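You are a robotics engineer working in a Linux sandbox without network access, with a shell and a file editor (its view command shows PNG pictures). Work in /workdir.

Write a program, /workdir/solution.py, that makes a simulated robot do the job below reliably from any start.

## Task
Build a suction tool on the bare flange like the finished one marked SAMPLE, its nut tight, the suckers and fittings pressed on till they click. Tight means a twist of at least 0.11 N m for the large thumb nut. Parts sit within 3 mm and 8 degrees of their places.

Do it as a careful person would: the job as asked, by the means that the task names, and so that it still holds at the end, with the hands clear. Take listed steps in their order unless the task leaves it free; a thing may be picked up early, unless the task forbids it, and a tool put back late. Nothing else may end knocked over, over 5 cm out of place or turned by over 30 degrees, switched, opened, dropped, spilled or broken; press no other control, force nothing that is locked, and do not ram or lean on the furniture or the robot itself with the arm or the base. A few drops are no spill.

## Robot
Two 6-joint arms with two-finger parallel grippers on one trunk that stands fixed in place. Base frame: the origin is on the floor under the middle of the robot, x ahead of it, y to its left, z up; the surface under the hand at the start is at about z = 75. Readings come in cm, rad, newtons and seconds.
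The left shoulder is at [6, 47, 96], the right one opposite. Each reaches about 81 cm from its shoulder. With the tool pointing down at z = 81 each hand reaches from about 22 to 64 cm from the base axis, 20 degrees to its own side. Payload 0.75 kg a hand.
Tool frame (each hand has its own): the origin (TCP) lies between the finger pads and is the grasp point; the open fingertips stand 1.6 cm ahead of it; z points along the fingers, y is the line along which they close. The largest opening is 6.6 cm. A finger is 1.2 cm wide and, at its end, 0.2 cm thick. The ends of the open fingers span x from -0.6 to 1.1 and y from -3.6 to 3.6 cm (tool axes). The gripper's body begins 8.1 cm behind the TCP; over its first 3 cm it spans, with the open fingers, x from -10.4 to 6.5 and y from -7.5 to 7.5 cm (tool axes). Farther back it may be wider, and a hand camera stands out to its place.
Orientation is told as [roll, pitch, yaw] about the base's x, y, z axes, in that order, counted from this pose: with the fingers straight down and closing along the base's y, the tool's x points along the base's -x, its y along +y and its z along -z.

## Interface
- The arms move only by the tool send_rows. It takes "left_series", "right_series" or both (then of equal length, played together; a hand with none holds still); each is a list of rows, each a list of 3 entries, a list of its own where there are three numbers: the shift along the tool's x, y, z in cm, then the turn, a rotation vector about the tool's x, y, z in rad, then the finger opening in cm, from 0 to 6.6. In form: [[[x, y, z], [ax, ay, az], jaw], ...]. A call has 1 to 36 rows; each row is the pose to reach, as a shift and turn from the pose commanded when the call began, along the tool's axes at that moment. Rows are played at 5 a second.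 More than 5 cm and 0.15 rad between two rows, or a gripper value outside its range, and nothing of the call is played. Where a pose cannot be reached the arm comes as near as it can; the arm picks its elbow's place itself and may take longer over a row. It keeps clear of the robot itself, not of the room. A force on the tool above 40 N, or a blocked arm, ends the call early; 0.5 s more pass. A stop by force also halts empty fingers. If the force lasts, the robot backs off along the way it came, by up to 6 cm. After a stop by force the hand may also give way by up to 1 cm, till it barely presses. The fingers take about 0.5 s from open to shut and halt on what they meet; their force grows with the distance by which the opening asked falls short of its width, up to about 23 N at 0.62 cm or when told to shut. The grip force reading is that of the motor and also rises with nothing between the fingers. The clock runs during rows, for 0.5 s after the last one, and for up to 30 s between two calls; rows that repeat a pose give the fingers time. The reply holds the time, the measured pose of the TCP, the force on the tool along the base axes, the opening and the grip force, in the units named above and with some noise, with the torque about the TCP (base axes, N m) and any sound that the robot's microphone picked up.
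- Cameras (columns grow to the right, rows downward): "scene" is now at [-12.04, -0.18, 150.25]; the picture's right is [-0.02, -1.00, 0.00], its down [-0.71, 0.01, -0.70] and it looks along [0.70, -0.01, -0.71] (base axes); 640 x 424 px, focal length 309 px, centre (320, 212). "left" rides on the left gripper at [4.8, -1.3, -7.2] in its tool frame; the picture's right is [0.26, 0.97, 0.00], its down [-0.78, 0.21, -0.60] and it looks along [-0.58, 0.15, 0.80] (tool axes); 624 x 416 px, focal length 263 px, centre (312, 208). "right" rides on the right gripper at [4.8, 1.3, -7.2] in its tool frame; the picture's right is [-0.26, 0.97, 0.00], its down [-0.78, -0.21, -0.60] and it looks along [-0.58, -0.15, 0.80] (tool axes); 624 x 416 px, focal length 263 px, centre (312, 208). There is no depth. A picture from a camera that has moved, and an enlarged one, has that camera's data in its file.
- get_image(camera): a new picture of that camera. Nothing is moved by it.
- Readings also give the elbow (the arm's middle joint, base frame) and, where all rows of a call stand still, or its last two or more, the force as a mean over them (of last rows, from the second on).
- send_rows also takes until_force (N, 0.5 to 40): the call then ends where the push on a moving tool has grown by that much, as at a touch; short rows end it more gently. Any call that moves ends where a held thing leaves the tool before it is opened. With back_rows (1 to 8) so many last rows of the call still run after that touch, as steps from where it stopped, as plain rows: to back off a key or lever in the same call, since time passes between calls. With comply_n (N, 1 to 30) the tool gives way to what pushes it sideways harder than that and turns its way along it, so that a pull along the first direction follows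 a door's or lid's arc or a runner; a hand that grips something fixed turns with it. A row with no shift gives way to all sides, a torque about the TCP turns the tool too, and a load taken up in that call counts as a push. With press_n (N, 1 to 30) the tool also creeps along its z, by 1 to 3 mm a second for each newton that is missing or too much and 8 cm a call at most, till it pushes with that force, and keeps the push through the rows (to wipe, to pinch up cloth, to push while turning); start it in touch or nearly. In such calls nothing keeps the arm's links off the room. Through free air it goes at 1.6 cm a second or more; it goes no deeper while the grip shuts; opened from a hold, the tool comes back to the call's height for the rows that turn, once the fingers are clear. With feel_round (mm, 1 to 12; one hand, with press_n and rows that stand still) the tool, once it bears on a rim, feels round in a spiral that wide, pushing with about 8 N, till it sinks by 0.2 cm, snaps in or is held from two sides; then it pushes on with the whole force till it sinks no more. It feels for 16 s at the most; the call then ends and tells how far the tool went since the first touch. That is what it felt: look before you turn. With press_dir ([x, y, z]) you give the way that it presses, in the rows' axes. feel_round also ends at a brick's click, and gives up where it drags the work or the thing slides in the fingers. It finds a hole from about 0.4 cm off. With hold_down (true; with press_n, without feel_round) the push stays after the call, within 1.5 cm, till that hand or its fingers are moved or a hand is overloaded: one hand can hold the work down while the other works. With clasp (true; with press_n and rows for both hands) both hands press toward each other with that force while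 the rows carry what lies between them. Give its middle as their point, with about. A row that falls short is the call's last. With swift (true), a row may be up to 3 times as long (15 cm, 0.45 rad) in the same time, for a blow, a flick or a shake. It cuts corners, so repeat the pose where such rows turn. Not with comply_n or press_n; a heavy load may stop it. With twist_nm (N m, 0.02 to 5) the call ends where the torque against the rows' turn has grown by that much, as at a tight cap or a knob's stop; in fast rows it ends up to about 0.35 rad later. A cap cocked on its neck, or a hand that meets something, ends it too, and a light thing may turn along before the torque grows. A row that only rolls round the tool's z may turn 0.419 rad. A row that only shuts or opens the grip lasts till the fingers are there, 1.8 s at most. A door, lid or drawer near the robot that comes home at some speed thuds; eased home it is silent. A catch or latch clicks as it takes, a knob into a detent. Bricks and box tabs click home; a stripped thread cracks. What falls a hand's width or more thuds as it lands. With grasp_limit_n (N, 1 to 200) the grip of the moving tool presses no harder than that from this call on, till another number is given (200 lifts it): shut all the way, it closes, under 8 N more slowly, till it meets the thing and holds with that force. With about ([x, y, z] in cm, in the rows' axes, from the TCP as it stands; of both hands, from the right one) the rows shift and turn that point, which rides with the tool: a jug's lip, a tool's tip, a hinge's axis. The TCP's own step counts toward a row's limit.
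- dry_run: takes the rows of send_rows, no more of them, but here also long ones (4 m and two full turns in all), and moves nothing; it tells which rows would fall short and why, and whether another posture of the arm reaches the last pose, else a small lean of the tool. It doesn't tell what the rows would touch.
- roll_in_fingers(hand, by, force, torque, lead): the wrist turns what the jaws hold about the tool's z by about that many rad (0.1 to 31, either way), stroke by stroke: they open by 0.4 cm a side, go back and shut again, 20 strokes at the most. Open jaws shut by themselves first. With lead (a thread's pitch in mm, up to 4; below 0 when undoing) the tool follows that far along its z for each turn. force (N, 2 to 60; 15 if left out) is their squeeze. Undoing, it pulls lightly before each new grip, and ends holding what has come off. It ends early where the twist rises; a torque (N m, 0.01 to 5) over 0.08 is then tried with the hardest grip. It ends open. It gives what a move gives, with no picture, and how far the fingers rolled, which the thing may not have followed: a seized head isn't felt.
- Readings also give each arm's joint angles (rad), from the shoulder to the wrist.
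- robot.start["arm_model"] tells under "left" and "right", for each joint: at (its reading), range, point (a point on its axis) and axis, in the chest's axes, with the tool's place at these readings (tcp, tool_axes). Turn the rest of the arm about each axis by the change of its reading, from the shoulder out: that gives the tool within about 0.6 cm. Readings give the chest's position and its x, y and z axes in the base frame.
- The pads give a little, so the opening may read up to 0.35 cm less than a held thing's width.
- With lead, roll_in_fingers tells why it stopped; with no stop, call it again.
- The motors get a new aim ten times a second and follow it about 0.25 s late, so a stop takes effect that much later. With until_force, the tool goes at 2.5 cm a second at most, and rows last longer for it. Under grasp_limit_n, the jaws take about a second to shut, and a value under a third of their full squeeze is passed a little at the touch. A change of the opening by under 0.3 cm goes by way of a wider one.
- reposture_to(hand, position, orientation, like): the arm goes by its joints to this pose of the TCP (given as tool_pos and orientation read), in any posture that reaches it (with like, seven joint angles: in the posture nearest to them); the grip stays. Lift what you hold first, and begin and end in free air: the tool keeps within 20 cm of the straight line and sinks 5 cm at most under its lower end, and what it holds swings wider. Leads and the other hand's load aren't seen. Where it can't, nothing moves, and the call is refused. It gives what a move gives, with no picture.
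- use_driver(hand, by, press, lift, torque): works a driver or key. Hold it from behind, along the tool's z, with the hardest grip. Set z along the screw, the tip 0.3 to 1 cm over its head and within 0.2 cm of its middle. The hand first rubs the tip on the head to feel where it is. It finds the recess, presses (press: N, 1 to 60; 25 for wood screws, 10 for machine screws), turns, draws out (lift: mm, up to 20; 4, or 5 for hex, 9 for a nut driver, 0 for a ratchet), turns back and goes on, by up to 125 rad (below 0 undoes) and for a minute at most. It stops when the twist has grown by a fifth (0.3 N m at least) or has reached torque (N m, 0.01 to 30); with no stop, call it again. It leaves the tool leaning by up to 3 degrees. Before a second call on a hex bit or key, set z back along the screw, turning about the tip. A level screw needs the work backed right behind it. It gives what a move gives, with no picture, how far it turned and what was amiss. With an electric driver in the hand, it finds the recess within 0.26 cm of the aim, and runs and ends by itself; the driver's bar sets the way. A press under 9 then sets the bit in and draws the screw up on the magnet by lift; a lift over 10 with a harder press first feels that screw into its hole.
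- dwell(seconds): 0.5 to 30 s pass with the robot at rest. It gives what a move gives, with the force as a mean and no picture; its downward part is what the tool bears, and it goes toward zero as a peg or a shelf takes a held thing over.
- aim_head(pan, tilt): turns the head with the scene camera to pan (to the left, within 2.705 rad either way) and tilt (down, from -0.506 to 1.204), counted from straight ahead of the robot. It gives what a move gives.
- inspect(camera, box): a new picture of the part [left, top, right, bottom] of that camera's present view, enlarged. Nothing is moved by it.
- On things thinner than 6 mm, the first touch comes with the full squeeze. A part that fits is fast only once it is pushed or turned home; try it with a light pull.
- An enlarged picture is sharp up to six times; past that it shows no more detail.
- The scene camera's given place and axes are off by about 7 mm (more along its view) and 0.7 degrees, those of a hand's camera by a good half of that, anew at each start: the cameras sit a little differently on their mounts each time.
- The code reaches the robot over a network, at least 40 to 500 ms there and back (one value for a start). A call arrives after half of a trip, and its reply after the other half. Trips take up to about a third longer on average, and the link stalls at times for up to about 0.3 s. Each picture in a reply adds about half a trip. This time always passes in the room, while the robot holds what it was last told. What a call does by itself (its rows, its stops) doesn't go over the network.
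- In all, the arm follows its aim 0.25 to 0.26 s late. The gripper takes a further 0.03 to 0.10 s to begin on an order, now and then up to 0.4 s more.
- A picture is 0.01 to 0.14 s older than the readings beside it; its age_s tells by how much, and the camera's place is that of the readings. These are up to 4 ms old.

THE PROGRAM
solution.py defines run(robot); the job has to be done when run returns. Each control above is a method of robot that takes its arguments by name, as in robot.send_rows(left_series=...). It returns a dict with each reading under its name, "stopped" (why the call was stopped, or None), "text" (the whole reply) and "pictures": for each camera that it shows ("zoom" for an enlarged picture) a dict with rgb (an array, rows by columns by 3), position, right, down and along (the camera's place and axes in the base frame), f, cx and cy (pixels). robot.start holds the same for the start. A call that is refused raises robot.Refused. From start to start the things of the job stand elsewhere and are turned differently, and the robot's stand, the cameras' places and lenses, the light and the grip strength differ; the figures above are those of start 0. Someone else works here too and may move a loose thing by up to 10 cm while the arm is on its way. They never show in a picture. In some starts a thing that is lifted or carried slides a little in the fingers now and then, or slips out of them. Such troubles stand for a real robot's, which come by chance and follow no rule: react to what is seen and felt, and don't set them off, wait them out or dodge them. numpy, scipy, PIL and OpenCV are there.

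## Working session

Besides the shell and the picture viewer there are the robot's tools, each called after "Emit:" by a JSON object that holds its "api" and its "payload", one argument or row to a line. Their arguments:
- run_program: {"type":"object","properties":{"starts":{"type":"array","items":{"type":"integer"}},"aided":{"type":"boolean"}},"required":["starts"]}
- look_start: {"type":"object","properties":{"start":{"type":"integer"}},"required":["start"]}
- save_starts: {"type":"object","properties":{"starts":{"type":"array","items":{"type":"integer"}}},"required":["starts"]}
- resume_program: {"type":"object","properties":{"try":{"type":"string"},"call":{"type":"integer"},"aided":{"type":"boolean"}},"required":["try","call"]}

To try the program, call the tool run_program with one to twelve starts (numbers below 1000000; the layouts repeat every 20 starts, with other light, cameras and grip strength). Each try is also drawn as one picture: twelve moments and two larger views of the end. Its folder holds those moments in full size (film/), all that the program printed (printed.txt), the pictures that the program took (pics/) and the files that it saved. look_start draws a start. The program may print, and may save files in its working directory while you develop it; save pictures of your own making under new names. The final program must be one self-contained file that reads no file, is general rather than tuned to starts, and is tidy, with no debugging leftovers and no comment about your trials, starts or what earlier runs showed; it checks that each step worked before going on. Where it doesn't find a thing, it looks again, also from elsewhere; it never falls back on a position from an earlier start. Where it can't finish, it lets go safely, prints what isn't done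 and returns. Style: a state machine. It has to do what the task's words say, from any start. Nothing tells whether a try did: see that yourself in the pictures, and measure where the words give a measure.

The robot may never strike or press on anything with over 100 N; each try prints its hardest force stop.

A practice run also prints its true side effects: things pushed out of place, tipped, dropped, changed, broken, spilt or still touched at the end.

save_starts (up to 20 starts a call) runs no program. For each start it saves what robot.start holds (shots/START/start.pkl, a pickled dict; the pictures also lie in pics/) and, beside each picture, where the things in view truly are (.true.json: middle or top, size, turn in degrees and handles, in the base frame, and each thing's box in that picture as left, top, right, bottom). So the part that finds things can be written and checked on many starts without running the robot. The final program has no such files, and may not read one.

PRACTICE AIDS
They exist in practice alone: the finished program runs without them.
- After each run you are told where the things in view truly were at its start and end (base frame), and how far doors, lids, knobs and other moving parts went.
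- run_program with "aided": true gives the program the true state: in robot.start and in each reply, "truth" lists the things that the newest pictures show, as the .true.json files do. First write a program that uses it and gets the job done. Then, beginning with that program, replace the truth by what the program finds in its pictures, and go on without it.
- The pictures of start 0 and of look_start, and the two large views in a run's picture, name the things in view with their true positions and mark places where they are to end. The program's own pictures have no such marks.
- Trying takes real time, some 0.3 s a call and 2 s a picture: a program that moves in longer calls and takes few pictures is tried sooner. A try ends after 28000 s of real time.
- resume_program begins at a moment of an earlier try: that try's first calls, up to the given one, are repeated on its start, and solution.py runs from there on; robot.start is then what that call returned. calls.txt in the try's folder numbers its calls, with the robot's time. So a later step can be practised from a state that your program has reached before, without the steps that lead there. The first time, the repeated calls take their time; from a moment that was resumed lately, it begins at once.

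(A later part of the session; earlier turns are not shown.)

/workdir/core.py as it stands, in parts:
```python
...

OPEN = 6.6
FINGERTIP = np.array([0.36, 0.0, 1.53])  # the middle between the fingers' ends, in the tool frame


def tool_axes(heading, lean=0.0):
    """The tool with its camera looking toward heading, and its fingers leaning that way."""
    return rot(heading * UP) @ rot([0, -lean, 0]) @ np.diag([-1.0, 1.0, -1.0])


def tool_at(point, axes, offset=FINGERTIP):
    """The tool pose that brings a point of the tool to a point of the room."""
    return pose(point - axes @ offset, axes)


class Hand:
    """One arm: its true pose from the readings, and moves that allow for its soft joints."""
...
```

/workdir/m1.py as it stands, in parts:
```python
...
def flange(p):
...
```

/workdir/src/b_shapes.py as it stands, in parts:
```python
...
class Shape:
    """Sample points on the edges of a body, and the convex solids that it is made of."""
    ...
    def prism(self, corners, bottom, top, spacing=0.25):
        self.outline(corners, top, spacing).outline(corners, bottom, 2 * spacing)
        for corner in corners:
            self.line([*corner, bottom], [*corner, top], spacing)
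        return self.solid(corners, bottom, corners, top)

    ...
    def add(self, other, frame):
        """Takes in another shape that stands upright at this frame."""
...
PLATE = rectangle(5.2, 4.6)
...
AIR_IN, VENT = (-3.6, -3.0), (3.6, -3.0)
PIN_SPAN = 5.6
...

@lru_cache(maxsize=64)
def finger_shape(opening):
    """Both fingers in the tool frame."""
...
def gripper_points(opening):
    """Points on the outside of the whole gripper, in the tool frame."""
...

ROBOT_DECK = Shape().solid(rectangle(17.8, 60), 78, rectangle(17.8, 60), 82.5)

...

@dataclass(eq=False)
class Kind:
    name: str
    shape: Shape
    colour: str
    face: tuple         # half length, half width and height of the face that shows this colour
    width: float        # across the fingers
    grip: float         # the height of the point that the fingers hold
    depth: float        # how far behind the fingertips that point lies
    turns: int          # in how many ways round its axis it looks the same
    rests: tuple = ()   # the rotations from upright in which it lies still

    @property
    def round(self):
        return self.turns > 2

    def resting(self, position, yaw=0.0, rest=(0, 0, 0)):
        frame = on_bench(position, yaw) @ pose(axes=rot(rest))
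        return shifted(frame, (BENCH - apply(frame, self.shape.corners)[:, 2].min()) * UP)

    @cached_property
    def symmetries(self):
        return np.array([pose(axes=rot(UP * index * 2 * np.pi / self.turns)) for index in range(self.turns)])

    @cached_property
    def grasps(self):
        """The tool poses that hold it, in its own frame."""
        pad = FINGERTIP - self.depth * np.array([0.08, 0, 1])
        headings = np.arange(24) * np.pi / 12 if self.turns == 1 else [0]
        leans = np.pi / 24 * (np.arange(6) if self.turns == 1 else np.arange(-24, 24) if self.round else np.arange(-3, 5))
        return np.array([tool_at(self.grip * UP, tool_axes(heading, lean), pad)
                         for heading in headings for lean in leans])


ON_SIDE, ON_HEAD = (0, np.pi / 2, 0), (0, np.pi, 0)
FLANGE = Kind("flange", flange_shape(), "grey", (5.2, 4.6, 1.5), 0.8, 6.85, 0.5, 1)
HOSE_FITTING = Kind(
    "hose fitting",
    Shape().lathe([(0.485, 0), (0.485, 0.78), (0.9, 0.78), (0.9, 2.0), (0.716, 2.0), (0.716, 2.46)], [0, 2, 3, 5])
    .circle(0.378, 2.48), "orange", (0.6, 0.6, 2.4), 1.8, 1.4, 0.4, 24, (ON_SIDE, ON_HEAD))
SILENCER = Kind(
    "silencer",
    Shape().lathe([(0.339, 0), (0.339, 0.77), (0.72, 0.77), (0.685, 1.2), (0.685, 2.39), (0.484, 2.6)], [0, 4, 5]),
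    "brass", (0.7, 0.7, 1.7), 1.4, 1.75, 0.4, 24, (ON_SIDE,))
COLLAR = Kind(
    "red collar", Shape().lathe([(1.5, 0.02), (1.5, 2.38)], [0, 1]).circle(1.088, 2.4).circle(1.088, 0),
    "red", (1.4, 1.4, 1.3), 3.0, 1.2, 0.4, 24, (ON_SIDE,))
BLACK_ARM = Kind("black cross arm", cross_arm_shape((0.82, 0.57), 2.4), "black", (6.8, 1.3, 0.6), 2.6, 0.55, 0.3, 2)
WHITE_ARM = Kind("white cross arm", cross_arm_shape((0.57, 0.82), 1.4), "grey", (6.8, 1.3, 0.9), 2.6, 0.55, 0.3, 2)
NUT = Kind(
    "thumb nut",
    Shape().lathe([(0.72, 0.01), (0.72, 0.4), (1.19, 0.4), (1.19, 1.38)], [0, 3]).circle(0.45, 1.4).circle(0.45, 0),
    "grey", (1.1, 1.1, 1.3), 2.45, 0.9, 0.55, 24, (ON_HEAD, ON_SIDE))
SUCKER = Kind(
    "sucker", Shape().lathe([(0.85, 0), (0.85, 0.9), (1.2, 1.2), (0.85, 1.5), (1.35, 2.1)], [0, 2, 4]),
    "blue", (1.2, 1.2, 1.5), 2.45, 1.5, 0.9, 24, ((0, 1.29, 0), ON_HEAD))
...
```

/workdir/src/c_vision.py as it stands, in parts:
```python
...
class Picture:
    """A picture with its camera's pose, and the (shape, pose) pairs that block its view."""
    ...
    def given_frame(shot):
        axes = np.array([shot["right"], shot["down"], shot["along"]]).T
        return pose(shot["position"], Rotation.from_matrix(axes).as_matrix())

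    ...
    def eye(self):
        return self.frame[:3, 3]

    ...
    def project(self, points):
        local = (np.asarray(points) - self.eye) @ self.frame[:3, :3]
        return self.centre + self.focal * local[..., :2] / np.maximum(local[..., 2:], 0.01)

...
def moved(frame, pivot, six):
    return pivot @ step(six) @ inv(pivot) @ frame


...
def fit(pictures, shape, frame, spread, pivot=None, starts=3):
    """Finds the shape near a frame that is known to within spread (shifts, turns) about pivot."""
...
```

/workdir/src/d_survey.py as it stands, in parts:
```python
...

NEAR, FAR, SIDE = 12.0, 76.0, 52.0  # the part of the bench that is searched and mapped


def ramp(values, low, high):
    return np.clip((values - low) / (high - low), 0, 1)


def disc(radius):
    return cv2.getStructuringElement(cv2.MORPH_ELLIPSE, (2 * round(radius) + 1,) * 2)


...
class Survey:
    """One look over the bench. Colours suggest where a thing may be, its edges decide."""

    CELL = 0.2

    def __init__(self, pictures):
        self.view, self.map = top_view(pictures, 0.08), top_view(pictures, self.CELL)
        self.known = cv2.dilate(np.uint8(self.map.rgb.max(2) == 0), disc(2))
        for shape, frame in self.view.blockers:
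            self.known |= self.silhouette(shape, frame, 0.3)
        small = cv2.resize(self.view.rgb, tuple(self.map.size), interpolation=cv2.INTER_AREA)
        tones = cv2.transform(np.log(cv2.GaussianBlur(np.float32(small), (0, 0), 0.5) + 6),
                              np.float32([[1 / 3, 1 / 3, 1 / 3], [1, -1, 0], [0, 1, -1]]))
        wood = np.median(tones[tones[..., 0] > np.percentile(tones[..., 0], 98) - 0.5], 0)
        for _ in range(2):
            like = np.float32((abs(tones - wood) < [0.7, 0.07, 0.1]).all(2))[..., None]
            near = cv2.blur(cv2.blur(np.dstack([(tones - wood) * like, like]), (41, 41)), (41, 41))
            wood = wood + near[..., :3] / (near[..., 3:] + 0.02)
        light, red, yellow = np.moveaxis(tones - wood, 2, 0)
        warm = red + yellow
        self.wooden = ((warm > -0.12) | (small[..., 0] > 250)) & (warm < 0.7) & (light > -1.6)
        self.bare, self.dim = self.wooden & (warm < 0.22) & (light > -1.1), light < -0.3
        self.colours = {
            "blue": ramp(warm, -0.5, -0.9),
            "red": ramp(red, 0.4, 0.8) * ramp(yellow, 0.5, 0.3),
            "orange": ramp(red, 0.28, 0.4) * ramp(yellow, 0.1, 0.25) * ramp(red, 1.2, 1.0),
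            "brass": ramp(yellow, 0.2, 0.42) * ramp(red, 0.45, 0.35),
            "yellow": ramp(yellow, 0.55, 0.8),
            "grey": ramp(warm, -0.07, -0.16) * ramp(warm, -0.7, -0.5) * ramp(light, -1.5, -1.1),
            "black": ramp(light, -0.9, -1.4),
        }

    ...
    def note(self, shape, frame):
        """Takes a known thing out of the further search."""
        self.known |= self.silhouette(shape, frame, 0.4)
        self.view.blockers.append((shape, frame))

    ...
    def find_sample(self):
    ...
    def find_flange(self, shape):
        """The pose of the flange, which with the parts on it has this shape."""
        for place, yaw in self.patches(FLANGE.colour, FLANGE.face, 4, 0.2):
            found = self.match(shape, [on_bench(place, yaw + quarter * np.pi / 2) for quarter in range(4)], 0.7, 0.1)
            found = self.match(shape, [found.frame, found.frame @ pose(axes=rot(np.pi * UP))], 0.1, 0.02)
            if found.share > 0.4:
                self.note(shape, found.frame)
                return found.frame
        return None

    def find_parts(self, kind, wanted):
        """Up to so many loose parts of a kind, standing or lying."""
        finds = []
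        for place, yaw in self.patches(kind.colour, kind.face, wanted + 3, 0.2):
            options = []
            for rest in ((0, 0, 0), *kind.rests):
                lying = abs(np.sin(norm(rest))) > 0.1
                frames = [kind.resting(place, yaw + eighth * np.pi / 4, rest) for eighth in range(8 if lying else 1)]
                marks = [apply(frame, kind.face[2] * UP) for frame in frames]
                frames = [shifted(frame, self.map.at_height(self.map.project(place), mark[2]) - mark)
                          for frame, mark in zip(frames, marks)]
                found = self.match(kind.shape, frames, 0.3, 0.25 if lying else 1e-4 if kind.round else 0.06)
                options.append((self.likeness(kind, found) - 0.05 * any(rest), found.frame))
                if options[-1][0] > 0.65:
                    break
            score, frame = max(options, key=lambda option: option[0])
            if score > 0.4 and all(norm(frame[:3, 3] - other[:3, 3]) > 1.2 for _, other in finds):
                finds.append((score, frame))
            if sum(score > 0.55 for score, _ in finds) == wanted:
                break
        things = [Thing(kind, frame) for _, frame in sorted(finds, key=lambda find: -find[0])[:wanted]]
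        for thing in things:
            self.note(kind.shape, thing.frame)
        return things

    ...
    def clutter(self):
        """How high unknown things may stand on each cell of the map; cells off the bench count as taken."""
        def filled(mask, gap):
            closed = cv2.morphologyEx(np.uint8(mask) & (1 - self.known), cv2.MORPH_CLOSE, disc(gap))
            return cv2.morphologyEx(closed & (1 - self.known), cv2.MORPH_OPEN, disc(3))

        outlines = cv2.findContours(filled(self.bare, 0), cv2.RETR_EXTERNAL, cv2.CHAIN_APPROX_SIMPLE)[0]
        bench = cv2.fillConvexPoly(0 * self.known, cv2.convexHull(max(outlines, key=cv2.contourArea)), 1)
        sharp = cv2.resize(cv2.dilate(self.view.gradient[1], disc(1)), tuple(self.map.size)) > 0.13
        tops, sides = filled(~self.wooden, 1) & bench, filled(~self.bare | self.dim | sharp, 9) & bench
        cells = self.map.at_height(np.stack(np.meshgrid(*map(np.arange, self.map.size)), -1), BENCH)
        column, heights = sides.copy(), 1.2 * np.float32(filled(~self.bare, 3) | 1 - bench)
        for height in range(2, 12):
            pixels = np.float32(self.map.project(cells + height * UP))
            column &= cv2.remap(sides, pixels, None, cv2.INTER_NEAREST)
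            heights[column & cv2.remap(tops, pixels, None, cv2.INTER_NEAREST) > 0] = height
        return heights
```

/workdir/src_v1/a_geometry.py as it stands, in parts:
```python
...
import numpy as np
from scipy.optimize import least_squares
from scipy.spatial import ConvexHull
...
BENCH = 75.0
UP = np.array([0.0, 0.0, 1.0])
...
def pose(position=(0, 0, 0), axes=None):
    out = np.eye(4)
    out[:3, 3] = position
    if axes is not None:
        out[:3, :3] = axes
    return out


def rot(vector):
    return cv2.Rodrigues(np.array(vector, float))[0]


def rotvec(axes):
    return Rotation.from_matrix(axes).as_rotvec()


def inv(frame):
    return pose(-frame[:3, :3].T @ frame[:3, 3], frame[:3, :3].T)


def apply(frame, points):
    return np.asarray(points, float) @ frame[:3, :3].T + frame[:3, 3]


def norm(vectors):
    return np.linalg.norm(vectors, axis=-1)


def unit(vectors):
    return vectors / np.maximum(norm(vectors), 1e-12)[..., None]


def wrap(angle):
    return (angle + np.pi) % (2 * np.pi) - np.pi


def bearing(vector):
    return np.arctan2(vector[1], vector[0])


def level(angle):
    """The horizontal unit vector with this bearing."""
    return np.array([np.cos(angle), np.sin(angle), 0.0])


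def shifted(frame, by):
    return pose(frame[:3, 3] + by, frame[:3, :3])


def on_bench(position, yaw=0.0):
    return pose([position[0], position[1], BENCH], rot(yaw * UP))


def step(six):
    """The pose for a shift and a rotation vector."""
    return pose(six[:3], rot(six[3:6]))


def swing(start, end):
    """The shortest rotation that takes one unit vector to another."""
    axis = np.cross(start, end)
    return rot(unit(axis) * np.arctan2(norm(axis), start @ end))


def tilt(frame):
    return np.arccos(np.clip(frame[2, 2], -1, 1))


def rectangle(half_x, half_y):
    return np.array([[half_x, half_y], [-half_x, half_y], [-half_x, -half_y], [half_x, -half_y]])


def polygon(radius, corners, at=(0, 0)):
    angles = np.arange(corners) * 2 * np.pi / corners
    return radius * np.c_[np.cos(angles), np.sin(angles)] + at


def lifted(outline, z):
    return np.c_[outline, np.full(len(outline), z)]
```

```bash
cd /workdir && python3 - <<'E'
import re
p='src/a_geometry.py'; s=open(p).read()
s=s.replace("from scipy.optimize import least_squares","from scipy.optimize import least_squares, linear_sum_assignment")
s=s.replace('''def apply(frame, points):
    return np.asarray(points, float) @ frame[:3, :3].T + frame[:3, 3]
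''','''def apply(frame, points):
    return np.asarray(points, float) @ frame[:3, :3].T + frame[:3, 3]


def apply_each(frames, points):
    return points @ frames[:, :3, :3].transpose(0, 2, 1) + frames[:, None, :3, 3]
''')
s=s.replace('''def step(six):
    """The pose for a shift and a rotation vector."""
    return pose(six[:3], rot(six[3:6]))


def swing(start, end):
    """The shortest rotation that takes one unit vector to another."""
    axis = np.cross(start, end)
    return rot(unit(axis) * np.arctan2(norm(axis), start @ end))
''','''def levelled(frame):
    return on_bench(frame[:3, 3], bearing(frame[:3, 0]))


def motion(six):
    """The pose for a shift and a rotation vector."""
    return pose(six[:3], rot(six[3:6]))


def between(start, end, stride, turn):
    """Even steps from one pose to another, none longer than stride and turn."""
    change = inv(start) @ end
    six = np.r_[change[:3, 3], rotvec(change[:3, :3])]
    count = int(max(norm(six[:3]) / stride, norm(six[3:]) / turn)) + 1
    return [start @ motion(six * (index + 1) / count) for index in range(count)]


def spin(frame):
    """How far a frame is turned about its z axis."""
    return np.arctan2(frame[1, 0] - frame[0, 1], frame[0, 0] + frame[1, 1])
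''')
s=s.replace('''def rectangle(''','''def ramp(values, low, high):
    return np.clip((values - low) / (high - low), 0, 1)


def rectangle(''')
open(p,'w').write(s)
p='src/c_vision.py'; s=open(p).read()
s=s.replace("pivot @ step(six)","pivot @ motion(six)")
open(p,'w').write(s)
p='src/d_survey.py'; s=open(p).read()
s=s.replace('''def ramp(values, low, high):
    return np.clip((values - low) / (high - low), 0, 1)


''','')
s=s.replace("Thing(kind, frame) for","Thing(kind, kind.shape, frame) for")
s=s.replace('''    CELL = 0.2

''','').replace("self.CELL","CELL").replace("searched and mapped\n","searched and mapped\nCELL = 0.2\n")
s=s.replace("for height in range(2, 12):","for height in range(2, 20):")
open(p,'w').write(s)
p='src/b_shapes.py'; s=open(p).read()
a=s.index("@dataclass(eq=False)\nclass Step"); 
s=s[:a]+'''@dataclass(eq=False)
class Step:
    name: str
    kind: Kind
    seat: np.ndarray        # in the flange's frame
    gates: tuple            # the heights over the seat at which the part has to find a hole or a pin
    clicks: bool = False
    carrier: "Step" = None  # the part that bears the seat, where the flange itself doesn't


BLACK_ON = Step("black cross arm on the post", BLACK_ARM, pose([0, 0, 3.9]), (3.76, 1.96))
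WHITE_ON = Step("white cross arm on the post", WHITE_ARM, pose([0, 0, 4.9], rot(UP * np.pi / 2)), (2.76, 0.96))
NUT_ON = Step("thumb nut on the stud", NUT, pose([0, 0, 6.8]), (0.86,))
STEPS = [
    Step("hose fitting in AIR IN", HOSE_FITTING, pose([*AIR_IN, 0.72]), (0.78,), True),
    Step("silencer in VENT", SILENCER, pose([*VENT, 0.72]), (0.78,), True),
    Step("red collar on the post", COLLAR, pose([0, 0, 1.5]), (6.16, 4.36)),
    BLACK_ON,
    WHITE_ON,
    NUT_ON,
    Step("first sucker on the black arm", SUCKER, pose([PIN_SPAN, 0, 6.3]), (0.8,), True, BLACK_ON),
    Step("second sucker on the black arm", SUCKER, pose([-PIN_SPAN, 0, 6.3]), (0.8,), True, BLACK_ON),
    Step("first sucker on the white arm", SUCKER, pose([0, PIN_SPAN, 6.3]), (0.8,), True, WHITE_ON),
    Step("second sucker on the white arm", SUCKER, pose([0, -PIN_SPAN, 6.3]), (0.8,), True, WHITE_ON),
]
NUT_HOME = pose([0, 0, 5.9])
PITCH = 0.125


def assembly(steps, tight=True):
    """The flange with the parts of these steps on it."""
    shape = Shape().add(FLANGE.shape, pose())
    for step in steps:
        shape.add(step.kind.shape, NUT_HOME if tight and step is NUT_ON else step.seat)
    return shape


SAMPLE = Shape().prism(rectangle(6.6, 6.0), 0, 3.4).add(assembly(STEPS), pose(3.4 * UP))
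SAMPLE_LABEL = np.array([0, -6.0, 1.7])


@dataclass(eq=False)
class Thing:
    kind: Kind
    shape: Shape
    frame: np.ndarray

    @property
    def position(self):
        return self.frame[:3, 3]

    @property
    def corners(self):
        return apply(self.frame, self.shape.corners)


'''
s=s.replace('''@lru_cache(maxsize=64)
def finger_shape''','''FINGERTIP = np.array([0.36, 0.0, 1.53])  # the middle between the fingers' ends, in the tool frame


@lru_cache(maxsize=64)
def finger_shape''')
s=s.replace('''ROBOT_DECK = Shape()''','''def tool_axes(heading, lean=0.0):
    """The tool with its camera looking toward heading, and its fingers leaning that way."""
    return rot(heading * UP) @ rot([0, -lean, 0]) @ np.diag([-1.0, 1.0, -1.0])


def tool_at(point, axes, offset=FINGERTIP):
    """The tool pose that brings a point of the tool to a point of the room."""
    return pose(point - axes @ offset, axes)


ROBOT_DECK = Shape()''')
open(p,'w').write(s)
E
cat > src/e_hand.py <<'E'
# ---------------------------------------------------------------- the arms

OPEN = 6.6


class Setback(Exception):
    """Something did not go as planned."""


def zoom_box(whole, points, margin):
    """The part of a camera's whole view, in its proportions, that holds these points."""
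    pixels = whole.project(points)
    scale = whole.focal / norm(points - whole.eye).mean()
    low, high = (pixels.min(0) - margin * scale).clip(0, whole.size), (pixels.max(0) + margin * scale).clip(0, whole.size)
    half = whole.size / 2 * np.clip(((high - low) / whole.size).max(), max(1 / 6, scale / 45), 0.98)
    middle = np.clip((low + high) / 2, half, whole.size - half)
    return np.rint(np.r_[middle - half, middle + half]).astype(int).tolist()


class Hand:
    """One arm: its true pose from the readings, and moves that allow for its soft joints."""

    FRICTION = np.array([0.004, 0.012, 0, 0.006, 0.0015, 0.001, 0.003])  # how far a moving joint trails
    SAG = np.array([0, 0.004, 0, -0.002, 0, 0.022, 0])
    GIVE = 1 / np.array([43, 200, np.inf, 227, 35, 37, 10]) / 100        # rad per N cm
    WRIST = 20.0                                                         # from the wrist's centre to the TCP
    LENGTH, REACH = 60.6, 59.2                                           # shoulder to wrist: straight, and as used

    def __init__(self, robot, side):
        start = robot.start
        self.robot, self.side = robot, side
        self.model = start["arm_model"][side]
        self.tool = pose(self.model["tcp"], Rotation.from_matrix(np.array(self.model["tool_axes"]).T).as_matrix())
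        self.chest = pose(start["chest position"], np.array(start["chest axes"]).T)
        self.calibrated = False
        self.zero = np.zeros(7)    # what the joints' readings lack
        self.origin = np.zeros(3)  # the shift from the arm's own frame to that of the head camera
        self.sense = np.zeros(7)   # the way that each joint moved last
        self.lead = -self.SAG      # how far the command lies ahead of each joint, friction aside
        self.jaw = OPEN
        self.heard = ""
        self.read(start)
        self.given_mount = inv(self.reading) @ Picture.given_frame(start["pictures"][side])
        self.mount = self.given_mount
        self.restart_command()

    # kinematics

    def forward(self, joints):
        """The tool pose and the Jacobian at these joint angles."""
        frame, axes, points = self.chest, [], []
        for axis, point, turn in zip(unit(np.array(self.model["axis"])), self.model["point"],
                                     joints - self.model["at"]):
            axes.append(frame[:3, :3] @ axis)
            points.append(apply(frame, point))
            turned = rot(axis * turn)
            frame = frame @ pose(point - turned @ point, turned)
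        frame = frame @ self.tool
        return frame, np.hstack([np.cross(axes, frame[:3, 3] - points), axes]).T

    def solve(self, goal, near=None):
        """The joint angles for a tool pose, near the given or the present ones."""
        joints = np.array(self.joints if near is None else near)
        joints[6] += spin(inv(self.forward(joints)[0]) @ goal)
        weights = np.array([1, 1, 1, 20, 20, 20])
        for _ in range(40):
            frame, jacobian = self.forward(joints)
            miss = weights * np.r_[goal[:3, 3] - frame[:3, 3], rotvec(goal[:3, :3] @ frame[:3, :3].T)]
            if norm(miss) < 1e-3:
                break
            jacobian = weights[:, None] * jacobian
            change = np.linalg.solve(jacobian.T @ jacobian + 0.3 * np.eye(7), jacobian.T @ miss)
            joints += change * min(1, 0.4 / abs(change).max())
            joints[3] = max(joints[3], 0.25)
        return np.r_[joints[:6], wrap(joints[6])]

    def correction(self, joints, zero):
        """Takes a pose as it is read to the true one, given the joints' zero errors."""
        return self.forward(joints + zero)[0] @ inv(self.forward(joints)[0])

    def shift_origin(self, by):
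        self.origin = self.origin + by
        self.chest, self.reading, self.command = (shifted(f, by) for f in (self.chest, self.reading, self.command))

    @property
    def frame(self):
        return self.correction(self.joints, self.zero) @ self.reading

    @property
    def shoulder(self):
        return apply(self.chest, self.model["point"][1])

    def toward(self, point):
        return bearing(point - self.shoulder)

    def strain(self, tools):
        """How awkward these tool poses are for the arm; infinite where it cannot take them."""
        fingers, closing = tools[..., :3, 2], tools[..., :3, 1]
        out = tools[..., :3, 3] - self.WRIST * fingers - self.shoulder
        stretch, out = norm(out), unit(out)
        bend = np.arccos(np.clip(stretch / self.LENGTH, 0, 1))
        forearm = out * np.cos(bend)[..., None] - unit(UP - out * out[..., 2:]) * np.sin(bend)[..., None]
        flex, roll, lean = (np.arccos((one * other).sum(-1).clip(-1, 1)) for one, other in
                            ((forearm, fingers), (unit(np.cross(forearm, fingers)), closing), (-UP, fingers)))
        possible = ((stretch < self.REACH - 0.4) & (np.arcsin(out[..., 2]) + bend > 0.22)
                    & (flex > 0.35) & (flex < 2.05) & (roll < 2.8) & (lean < 0.9))
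        return np.where(possible, 1.5 * ramp(stretch, 55, 59) ** 2 + (lean / 0.45) ** 2 + (roll / 4) ** 2, np.inf)

    def within_reach(self, goal):
        """The goal, leaning about the fingertips as far as the arm's length asks."""
        tip = apply(goal, FINGERTIP)
        for lean in np.arange(0, 0.9, 0.01):
            leaning = tool_at(tip, rot(-lean * level(self.toward(tip) + np.pi / 2)) @ goal[:3, :3])
            if norm(apply(leaning, -self.WRIST * UP) - self.shoulder) < self.REACH:
                return leaning
        raise Setback("a pose lies out of reach")

    # readings and pictures

    def read(self, reply):
        turn = Rotation.from_euler("xyz", reply[f"{self.side}_orientation"]).as_matrix()
        self.reading = pose(reply[f"{self.side}_tool_pos"] + self.origin, turn @ tool_axes(0))
        self.joints = np.array(reply[f"{self.side}_joint angles"], float)
        self.opening = reply[f"{self.side}_gripper_width"]
        self.push = reply[f"{self.side}_force"][2]
        self.twist = reply[f"{self.side}_wrist_torque"][2]
        self.heard += str(reply.get("heard") or "")

    def look(self, points=None, margin=0.5):
        """A picture from the hand's camera, enlarged about the given points."""
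        if points is None:
            reply = self.robot.get_image(camera=self.side)
        else:
            whole = Picture(self.robot.start["pictures"][self.side], self.frame @ self.mount)
            reply = self.robot.inspect(camera=self.side, box=zoom_box(whole, points, margin))
        shot = reply["pictures"][self.side if points is None else "zoom"]
        self.heard += str(reply.get("heard") or "")
        self.reading = shifted(Picture.given_frame(shot), self.origin) @ inv(self.given_mount)
        frame = self.frame
        return Picture(shot, frame @ self.mount, [(finger_shape(round(self.opening, 2)), frame)])

    # moves

    def pushing(self, joints, push):
        """How far the command has to lead these joints for the tool to bear down with so many newtons."""
        return -self.GIVE * self.forward(joints)[1][2] * push

    def restart_command(self):
        """Takes the commanded pose from the readings, after the robot has changed it by itself."""
        joints = self.solve(self.reading)
        self.lead = -self.SAG
        self.command = self.forward(joints + self.lead + self.pushing(joints, self.push))[0]

    def play(self, commands, jaws=None, **options):
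        """Sends commanded poses as rows. True if they were all played in full."""
        jaws = [self.jaw] * len(commands) if jaws is None else jaws
        for first in range(0, len(commands), 36):
            rows = []
            for command, jaw in zip(commands[first:first + 36], jaws[first:]):
                change = inv(self.command) @ command
                rows.append([change[:3, 3].tolist(), rotvec(change[:3, :3]).tolist(), float(np.clip(jaw, 0, OPEN))])
            reply = self.robot.send_rows(**{f"{self.side}_series": rows}, **options)
            self.command, self.jaw = command, jaw
            self.read(reply)
            if reply["stopped"] or "out of reach" in reply["text"]:
                self.restart_command()
                if reply["stopped"] and "twist_nm" not in options:
                    raise Setback(reply["stopped"])
                return False
        return True

    def follow(self, goals, pushes=None, rest=1):
        """Leads the tool through true poses: in free air, or in touch and bearing down with these pushes."""
        first = joints = self.solve(self.reading)
        commands = [self.command]
        for index, goal in enumerate(goals):
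            wanted = self.solve(goal, joints) - self.zero
            self.sense = np.clip(self.sense + (wanted - joints) / 0.004, -1, 1)
            joints = wanted
            wanted = joints + self.lead + self.FRICTION * self.sense
            if pushes is not None:
                wanted += self.pushing(joints, np.broadcast_to(pushes, len(goals))[index])
            commands += between(commands[-1], self.forward(wanted)[0], 4.9, 0.148)
        if self.play(commands[1:] + commands[-1:] * rest) and pushes is None:
            self.note_lead(1.0 if abs(joints - first).max() > 0.04 else 0.6)

    def note_lead(self, trust):
        found = self.solve(self.command) - self.solve(self.reading) - self.FRICTION * self.sense
        self.lead = self.lead + trust * (wrap(found) - self.lead)

    def path(self, start, goal, stride):
        """Poses on the straight way to the goal, with the wrist turning the way that it can."""
        first, last = self.solve(start), self.solve(goal)
        turns = [self.forward(first + share * (last - first))[0][:3, :3] for share in np.linspace(0, 1, 7)]
        turn = 6 * max(norm(rotvec(one.T @ other)) for one, other in zip(turns, turns[1:]))
        here, there = apply(start, FINGERTIP), apply(goal, FINGERTIP)
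        count = int(max(norm(there - here) / stride, turn / 0.135)) + 1
        return [self.within_reach(tool_at(here + share * (there - here),
                                          self.forward(first + share * (last - first))[0][:3, :3]))
                for share in np.arange(1, count + 1) / count]

    def move(self, *corners, stride=3.0, push=None, rest=1):
        goals = [self.frame]
        for corner in corners:
            goals += goals[-1:] + self.path(goals[-1], self.within_reach(corner), stride)
        self.follow(goals[2:], push, rest)

    def rise(self, by, stride=1.0, push=None):
        self.move(shifted(self.frame, by * UP), stride=stride, push=push)

    def relax(self, push=0.0):
        """Takes the strain out of the arm where it stands, but for this push."""
        joints = self.solve(self.reading)
        self.sense = np.zeros(7)
        self.play(between(self.command, self.forward(joints + self.lead + self.pushing(joints, push))[0], 0.8, 0.1))

    def swung(self, point, by, turn=0.0):
        """The command that shifts a point riding with the tool sideways by the wrist, which has little friction."""
        joints = self.solve(self.command)
        frame, jacobian = self.forward(self.joints + self.zero)
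        sweep = jacobian[:3, 4:] + np.cross(jacobian[3:, 4:].T, point - frame[:3, 3]).T
        change = np.linalg.solve(np.vstack([sweep[:2], jacobian[5, 4:]]), [by[0], by[1], turn])
        joints[4:] += change / max(1, abs(change).max() / 0.07)
        return self.forward(joints)[0]

    def nudge(self, point, by, turn=0.0):
        if self.play([self.swung(point, by, turn)] * 2):
            self.note_lead(0.6)

    def wiggle(self, point, radius, turn):
        """Leads a point round a small circle twice, rocking the tool by turn."""
        angles = np.arange(16) * np.pi / 4
        self.play([self.swung(point, radius * level(angle), turn * np.sin(1.5 * angle)) for angle in angles]
                  + [self.command])

    def roll(self, by, stride=0.41, **options):
        count = int(abs(by) / stride) + 1
        return self.play([self.command @ pose(axes=rot(UP * by * (index + 1) / count)) for index in range(count)],
                         **options)

    def set_jaw(self, *openings):
        self.play([self.command] * len(openings), openings)

    def grip(self, width):
        self.set_jaw(*(width + np.array([0.8, 0.4, 0.0, -0.4])), 0, 0)

    def let_go(self, opening):
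        self.set_jaw(*np.linspace(self.opening, opening, 3), opening)


def calibrate_camera(hand):
    """Finds where the camera sits on the hand, from the fingers in its picture."""
    picture, fingers, edges = hand.look(), finger_shape(hand.opening), Shape()
    picture.blockers, edges.points, edges.tangents = [], fingers.points, fingers.tangents
    found = fit([picture], edges, hand.frame, [0.4] * 3 + [0.003] * 3, hand.frame)
    return found.share, inv(found.frame) @ picture.frame


def calibrate_joints(hand, sightings, flange):
    """The joints' zero errors, the camera's remaining offset and the flange's pose that explain the sightings."""
    def unpack(values):
        return np.insert(values[:6], 2, 0), motion(values[6:12]), on_bench(values[12:14], values[14])

    def misses(values):
        zero, offset, frame = unpack(values)
        out = [values[:12] / ([0.017, 0.012, 0.012, 0.04, 0.04, 0.05] + [0.04] * 3 + [0.003] * 3)]
        for joints, reading, seen in sightings:
            miss = inv(frame) @ hand.correction(joints, zero) @ reading @ offset @ hand.mount @ seen
            out += [miss[:3, 3] / 0.05, rotvec(miss[:3, :3]) / 0.003]
        return np.concatenate(out)

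    best = least_squares(misses, np.r_[np.zeros(12), flange[:2, 3], bearing(flange[:3, 0])])
    if abs(best.fun).max() > 6:
        raise Setback("the views of the flange disagree")
    return unpack(best.x)


E
cat > src/f_planning.py <<'E'
# ---------------------------------------------------------------- planning

class Relief:
    """How high things stand over each cell of the bench, grown sideways by several margins."""

    MARGINS = (0.0, 0.2, 0.4, 0.8, 1.6)

    def __init__(self, bodies=(), heights=None):
        if heights is None:
            heights = np.zeros((round((FAR - NEAR) / CELL), round(2 * SIDE / CELL)), np.float32)
        solids = [apply(frame, corners) for shape, frame in bodies for corners in shape.solids]
        for corners in sorted(solids, key=lambda corners: corners[:, 2].max()):
            cv2.fillConvexPoly(heights, cv2.convexHull(self.cells(corners)), corners[:, 2].max() - BENCH)
        self.layers = np.dstack([cv2.dilate(heights, disc(margin / CELL)) for margin in self.MARGINS])
        self.layers[self.layers == 0] = -np.inf

    @staticmethod
    def cells(points):
        return np.int32(([SIDE, FAR] - points[..., 1::-1]) / CELL)

    def overlap(self, points):
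        """For each set of points and each margin, how far the points would have to rise to be clear."""
        cells = self.cells(points).clip(0, np.array(self.layers.shape[1::-1]) - 1)
        return (self.layers[cells[..., 1], cells[..., 0]] - np.float32(points[..., 2:] - BENCH)).max(-2)

    def crowding(self, points, costs):
        """For each set of points, the cost of the narrowest margin that it breaks."""
        return np.where(self.overlap(points) > -0.5 * np.array(self.MARGINS), costs, 0).max(-1)


class Bench:
    """What is known about the things on the bench, and how far the tool is built."""

    SEARCH_ORDER = (BLACK_ARM, WHITE_ARM, COLLAR, SUCKER, HOSE_FITTING, SILENCER, NUT)
    ROBOT = (ROBOT_DECK, pose([1.5, 0, 2.5]))  # with the distance that the arms keep from it

    def __init__(self):
        self.flange, self.sample, self.loose = None, None, []
        self.done, self.tight = [], False
        self.clutter = Relief()

    @property
    def next_steps(self):
        left = [step for step in STEPS if step not in self.done]
        return [step for step in left if step.kind is left[0].kind]

    def parts(self, kind):
        return [thing for thing in self.loose if thing.kind is kind]

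    def bodies(self, without=None):
        things = [thing for thing in (self.flange, *self.loose) if thing not in (None, without)]
        return [(thing.shape, thing.frame) for thing in things] + [(SAMPLE, self.sample)] * (self.sample is not None)

    def relief(self, without=None):
        return Relief(self.bodies(without) + [self.ROBOT])

    def take_stock(self, survey):
        """Looks in the survey for whatever isn't known yet."""
        for body in self.bodies():
            survey.note(*body)
        if self.sample is None:
            self.sample = survey.find_sample()
        if self.flange is None:
            self.flange = survey.find_flange(assembly(self.done, self.tight))
        for kind in self.SEARCH_ORDER:
            missing = sum(step.kind is kind and step not in self.done for step in STEPS) - len(self.parts(kind))
            if missing > 0:
                self.loose += survey.find_parts(kind, missing)

    def rebuild(self):
        self.flange.shape = assembly(self.done, self.tight)

    def free_spots(self, thing, work_place):
        """Places with room for the thing that both arms can reach, far apart and the best first."""
        radius = norm(thing.shape.corners[:, :2]).max() + 2.0
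        room = lifted(np.vstack([polygon(ring, 4 * round(ring) + 1) for ring in np.arange(radius, 0, -1.5)]), 0)
        spots = lifted(np.mgrid[27:54:1.0, -24:25:1.0].reshape(2, -1).T, BENCH)
        relief = Relief(self.bodies(thing) + [(assembly(STEPS), work_place)])
        costs = (relief.crowding(spots[:, None] + room, (np.inf, 4, 3, 2, 1))
                 + self.clutter.crowding(spots[:, None] + room, (30, 4, 3, 2, 1))
                 + 0.4 * norm(spots[:, :2] - [33, 0]))
        while np.isfinite(costs.min()):
            spot = spots[costs.argmin()]
            costs[norm(spots - spot) < 5] = np.inf
            yield spot

    def work_place(self, hands):
        """Where to build: the nut needs a hand straight above it, and both arms bring parts.

        Gives the flange's pose there (None to leave it where it is) and the parts that are in the way.
        """
        here = levelled(self.flange.frame)
        frames = np.array([here] + [on_bench(spot, bearing(here[:3, 0]) + turn) for turn in (0, 0.4, -0.4)
                                    for spot in np.mgrid[28:49:1.0, -14:15:1.0].reshape(2, -1).T])
        moving = np.arange(len(frames)) > 0
        near, far = np.sort([norm(frames[:, :2, 3] - hand.shoulder[:2]) for hand in hands], 0)
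        plate = apply_each(frames, lifted(np.mgrid[-1:1:7j, -1:1:7j].reshape(2, -1).T * PLATE[0], 0))
        costs = (100 * (near > np.where(moving, 56.0, 57.3)) + 9 * ramp(far, 52, 70) ** 2
                 + 4 * ramp(frames[:, 0, 3], 34, 24) ** 2
                 + moving * (2.5 + 0.03 * norm(frames[:, :3, 3] - here[:3, 3]) + norm(frames[:, :3, 0] - here[:3, 0])
                             + self.clutter.crowding(plate, (30, 9, 6, 3, 1))))
        pins = np.array([step.seat[:2, 3] for step in STEPS if step.carrier])
        blocking = []
        for thing in self.loose:
            points = apply_each(np.linalg.inv(frames), apply(thing.frame, np.vstack(thing.shape.points)[::7]))[..., :2]
            gap = norm((abs(points) - PLATE[0]).clip(min=0)).min(1)
            blocks = moving & (gap < 1.3)
            if thing.kind in (NUT, SUCKER, WHITE_ARM):
                blocks |= norm(points[:, :, None] - pins).min((1, 2)) < np.where(moving, 3.2, 2.3)
            blocking.append(blocks)
            costs += np.where(blocks, 4, 0.4 * moving * ramp(gap, 2.5, 1.3))
        best = costs.argmin()
        return frames[best] if best else None, [thing for thing, blocks in zip(self.loose, blocking) if blocks[best]]


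@dataclass
class Transfer:
    """How a thing gets from one pose to another."""

    cost: float
    thing: Thing
    hand: Hand
    grasp: np.ndarray   # the tool in the thing's frame
    start: np.ndarray
    end: np.ndarray
    step: Step = None   # the step that it does, unless it only puts the thing down


class Planner:
    """Chooses the hand and the grasp for one thing. A thing that is held keeps those of its transfer."""

    DETOUR = 6.0  # the cost of putting the thing down and picking it up again

    def __init__(self, bench, hands, thing, holding=None):
        self.bench, self.thing, self.kind = bench, thing, thing.kind
        self.hands = [holding.hand] if holding else hands
        self.grasps = holding.grasp[None] if holding else self.kind.grasps
        self.relief = bench.relief(thing)
        self.at_start = np.zeros((1, 1, 1)) if holding else self.costs(thing.frame, PICK_SPARE)

    def costs(self, frame, spare, facing=None):
        """What it costs to hold the thing at this frame, by hand, symmetry and grasp."""
        tools = frame @ self.kind.symmetries[:, None] @ self.grasps
        costs = np.array([hand.strain(tools) for hand in self.hands]) + (tools[..., 2, 1] / 0.15) ** 2
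        costs[:, abs(tools[..., 2, 1]) > 0.4] = np.inf
        usable = np.isfinite(costs).any(0)
        points = apply_each(tools[usable], gripper_points(self.kind.width + spare))
        lowest = points[..., 2].min(1, initial=np.inf) - apply(frame, self.thing.shape.corners)[:, 2].min()
        costs[:, usable] += (self.relief.crowding(points, (np.inf, 8, 4, 1.5, 0.4)) + 20 * ramp(lowest, 0.15, -0.3)
                             + self.bench.clutter.crowding(points, (5, 3, 2, 1, 0.3)))
        if facing is not None:
            costs += 0.1 * tools[..., :2, 0] @ (facing - frame[:3, 3])[:2]
        return costs

    def link(self, at_start, start, at_end, end, step=None):
        total = at_start.min(1) + at_end.min(1)
        hand, grasp = np.unravel_index(total.argmin(), total.shape)
        first, last = (self.kind.symmetries[costs[hand, :, grasp].argmin()] for costs in (at_start, at_end))
        return Transfer(total.min(), self.thing, self.hands[hand], self.grasps[grasp], start @ first, end @ last, step)

    def to_frame(self, frame):
        return self.link(self.at_start, self.thing.frame, self.costs(frame, RELEASE_SPARE), frame)

    def to_seat(self, step, flange, start=None):
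        seat = flange @ step.seat
        origin = (self.at_start, self.thing.frame) if start is None else (self.costs(start, PICK_SPARE), start)
        return self.link(*origin, self.costs(seat, RELEASE_SPARE, flange[:3, 3]), seat, step)

    def to_free_spot(self, hands, flange):
        """Puts the thing where it is out of the way and easy to take to its seat, standing if that can be."""
        step = next(step for step in STEPS if step.kind is self.kind and step not in self.bench.done)
        onward, options = Planner(self.bench, hands, self.thing), []
        for spot, _ in zip(self.bench.free_spots(self.thing, flange), range(6)):
            frames = [on_bench(spot, yaw) for yaw in np.arange(1 if self.kind.round else 6) * np.pi / 6]
            if tilt(self.thing.frame) > 2 or len(self.grasps) == 1:
                frames += [self.kind.resting(spot, yaw, rest) for yaw in np.arange(4) * np.pi / 2 + np.pi / 4
                           for rest in self.kind.rests if rest is not ON_HEAD]
            for frame in frames:
                options.append(self.to_frame(frame))
                options[-1].cost += self.DETOUR + min(onward.to_seat(step, flange, frame).cost, 30 + 10 * tilt(frame))
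        if not options:
            raise Setback(f"there is no room for the {self.kind.name}")
        return min(options, key=lambda transfer: transfer.cost)


E
sed -i 's/^OPEN = 6.6$/OPEN = 6.6\nPICK_SPARE, RELEASE_SPARE = 1.8, 1.1  # how much wider than a part the fingers open/' src/e_hand.py
python3 - <<'E'
p='/workdir/src/d_survey.py'; s=open(p).read()
s=s.replace('''"""The pose of the flange, which with the parts on it has this shape."""''','''"""The flange, which with the parts on it has this shape."""''')
s=s.replace('''                self.note(shape, found.frame)
                return found.frame
''','''                self.note(shape, found.frame)
                return Thing(FLANGE, shape, found.frame)
''')
open(p,'w').write(s)
E
```

```text
(no output)
```

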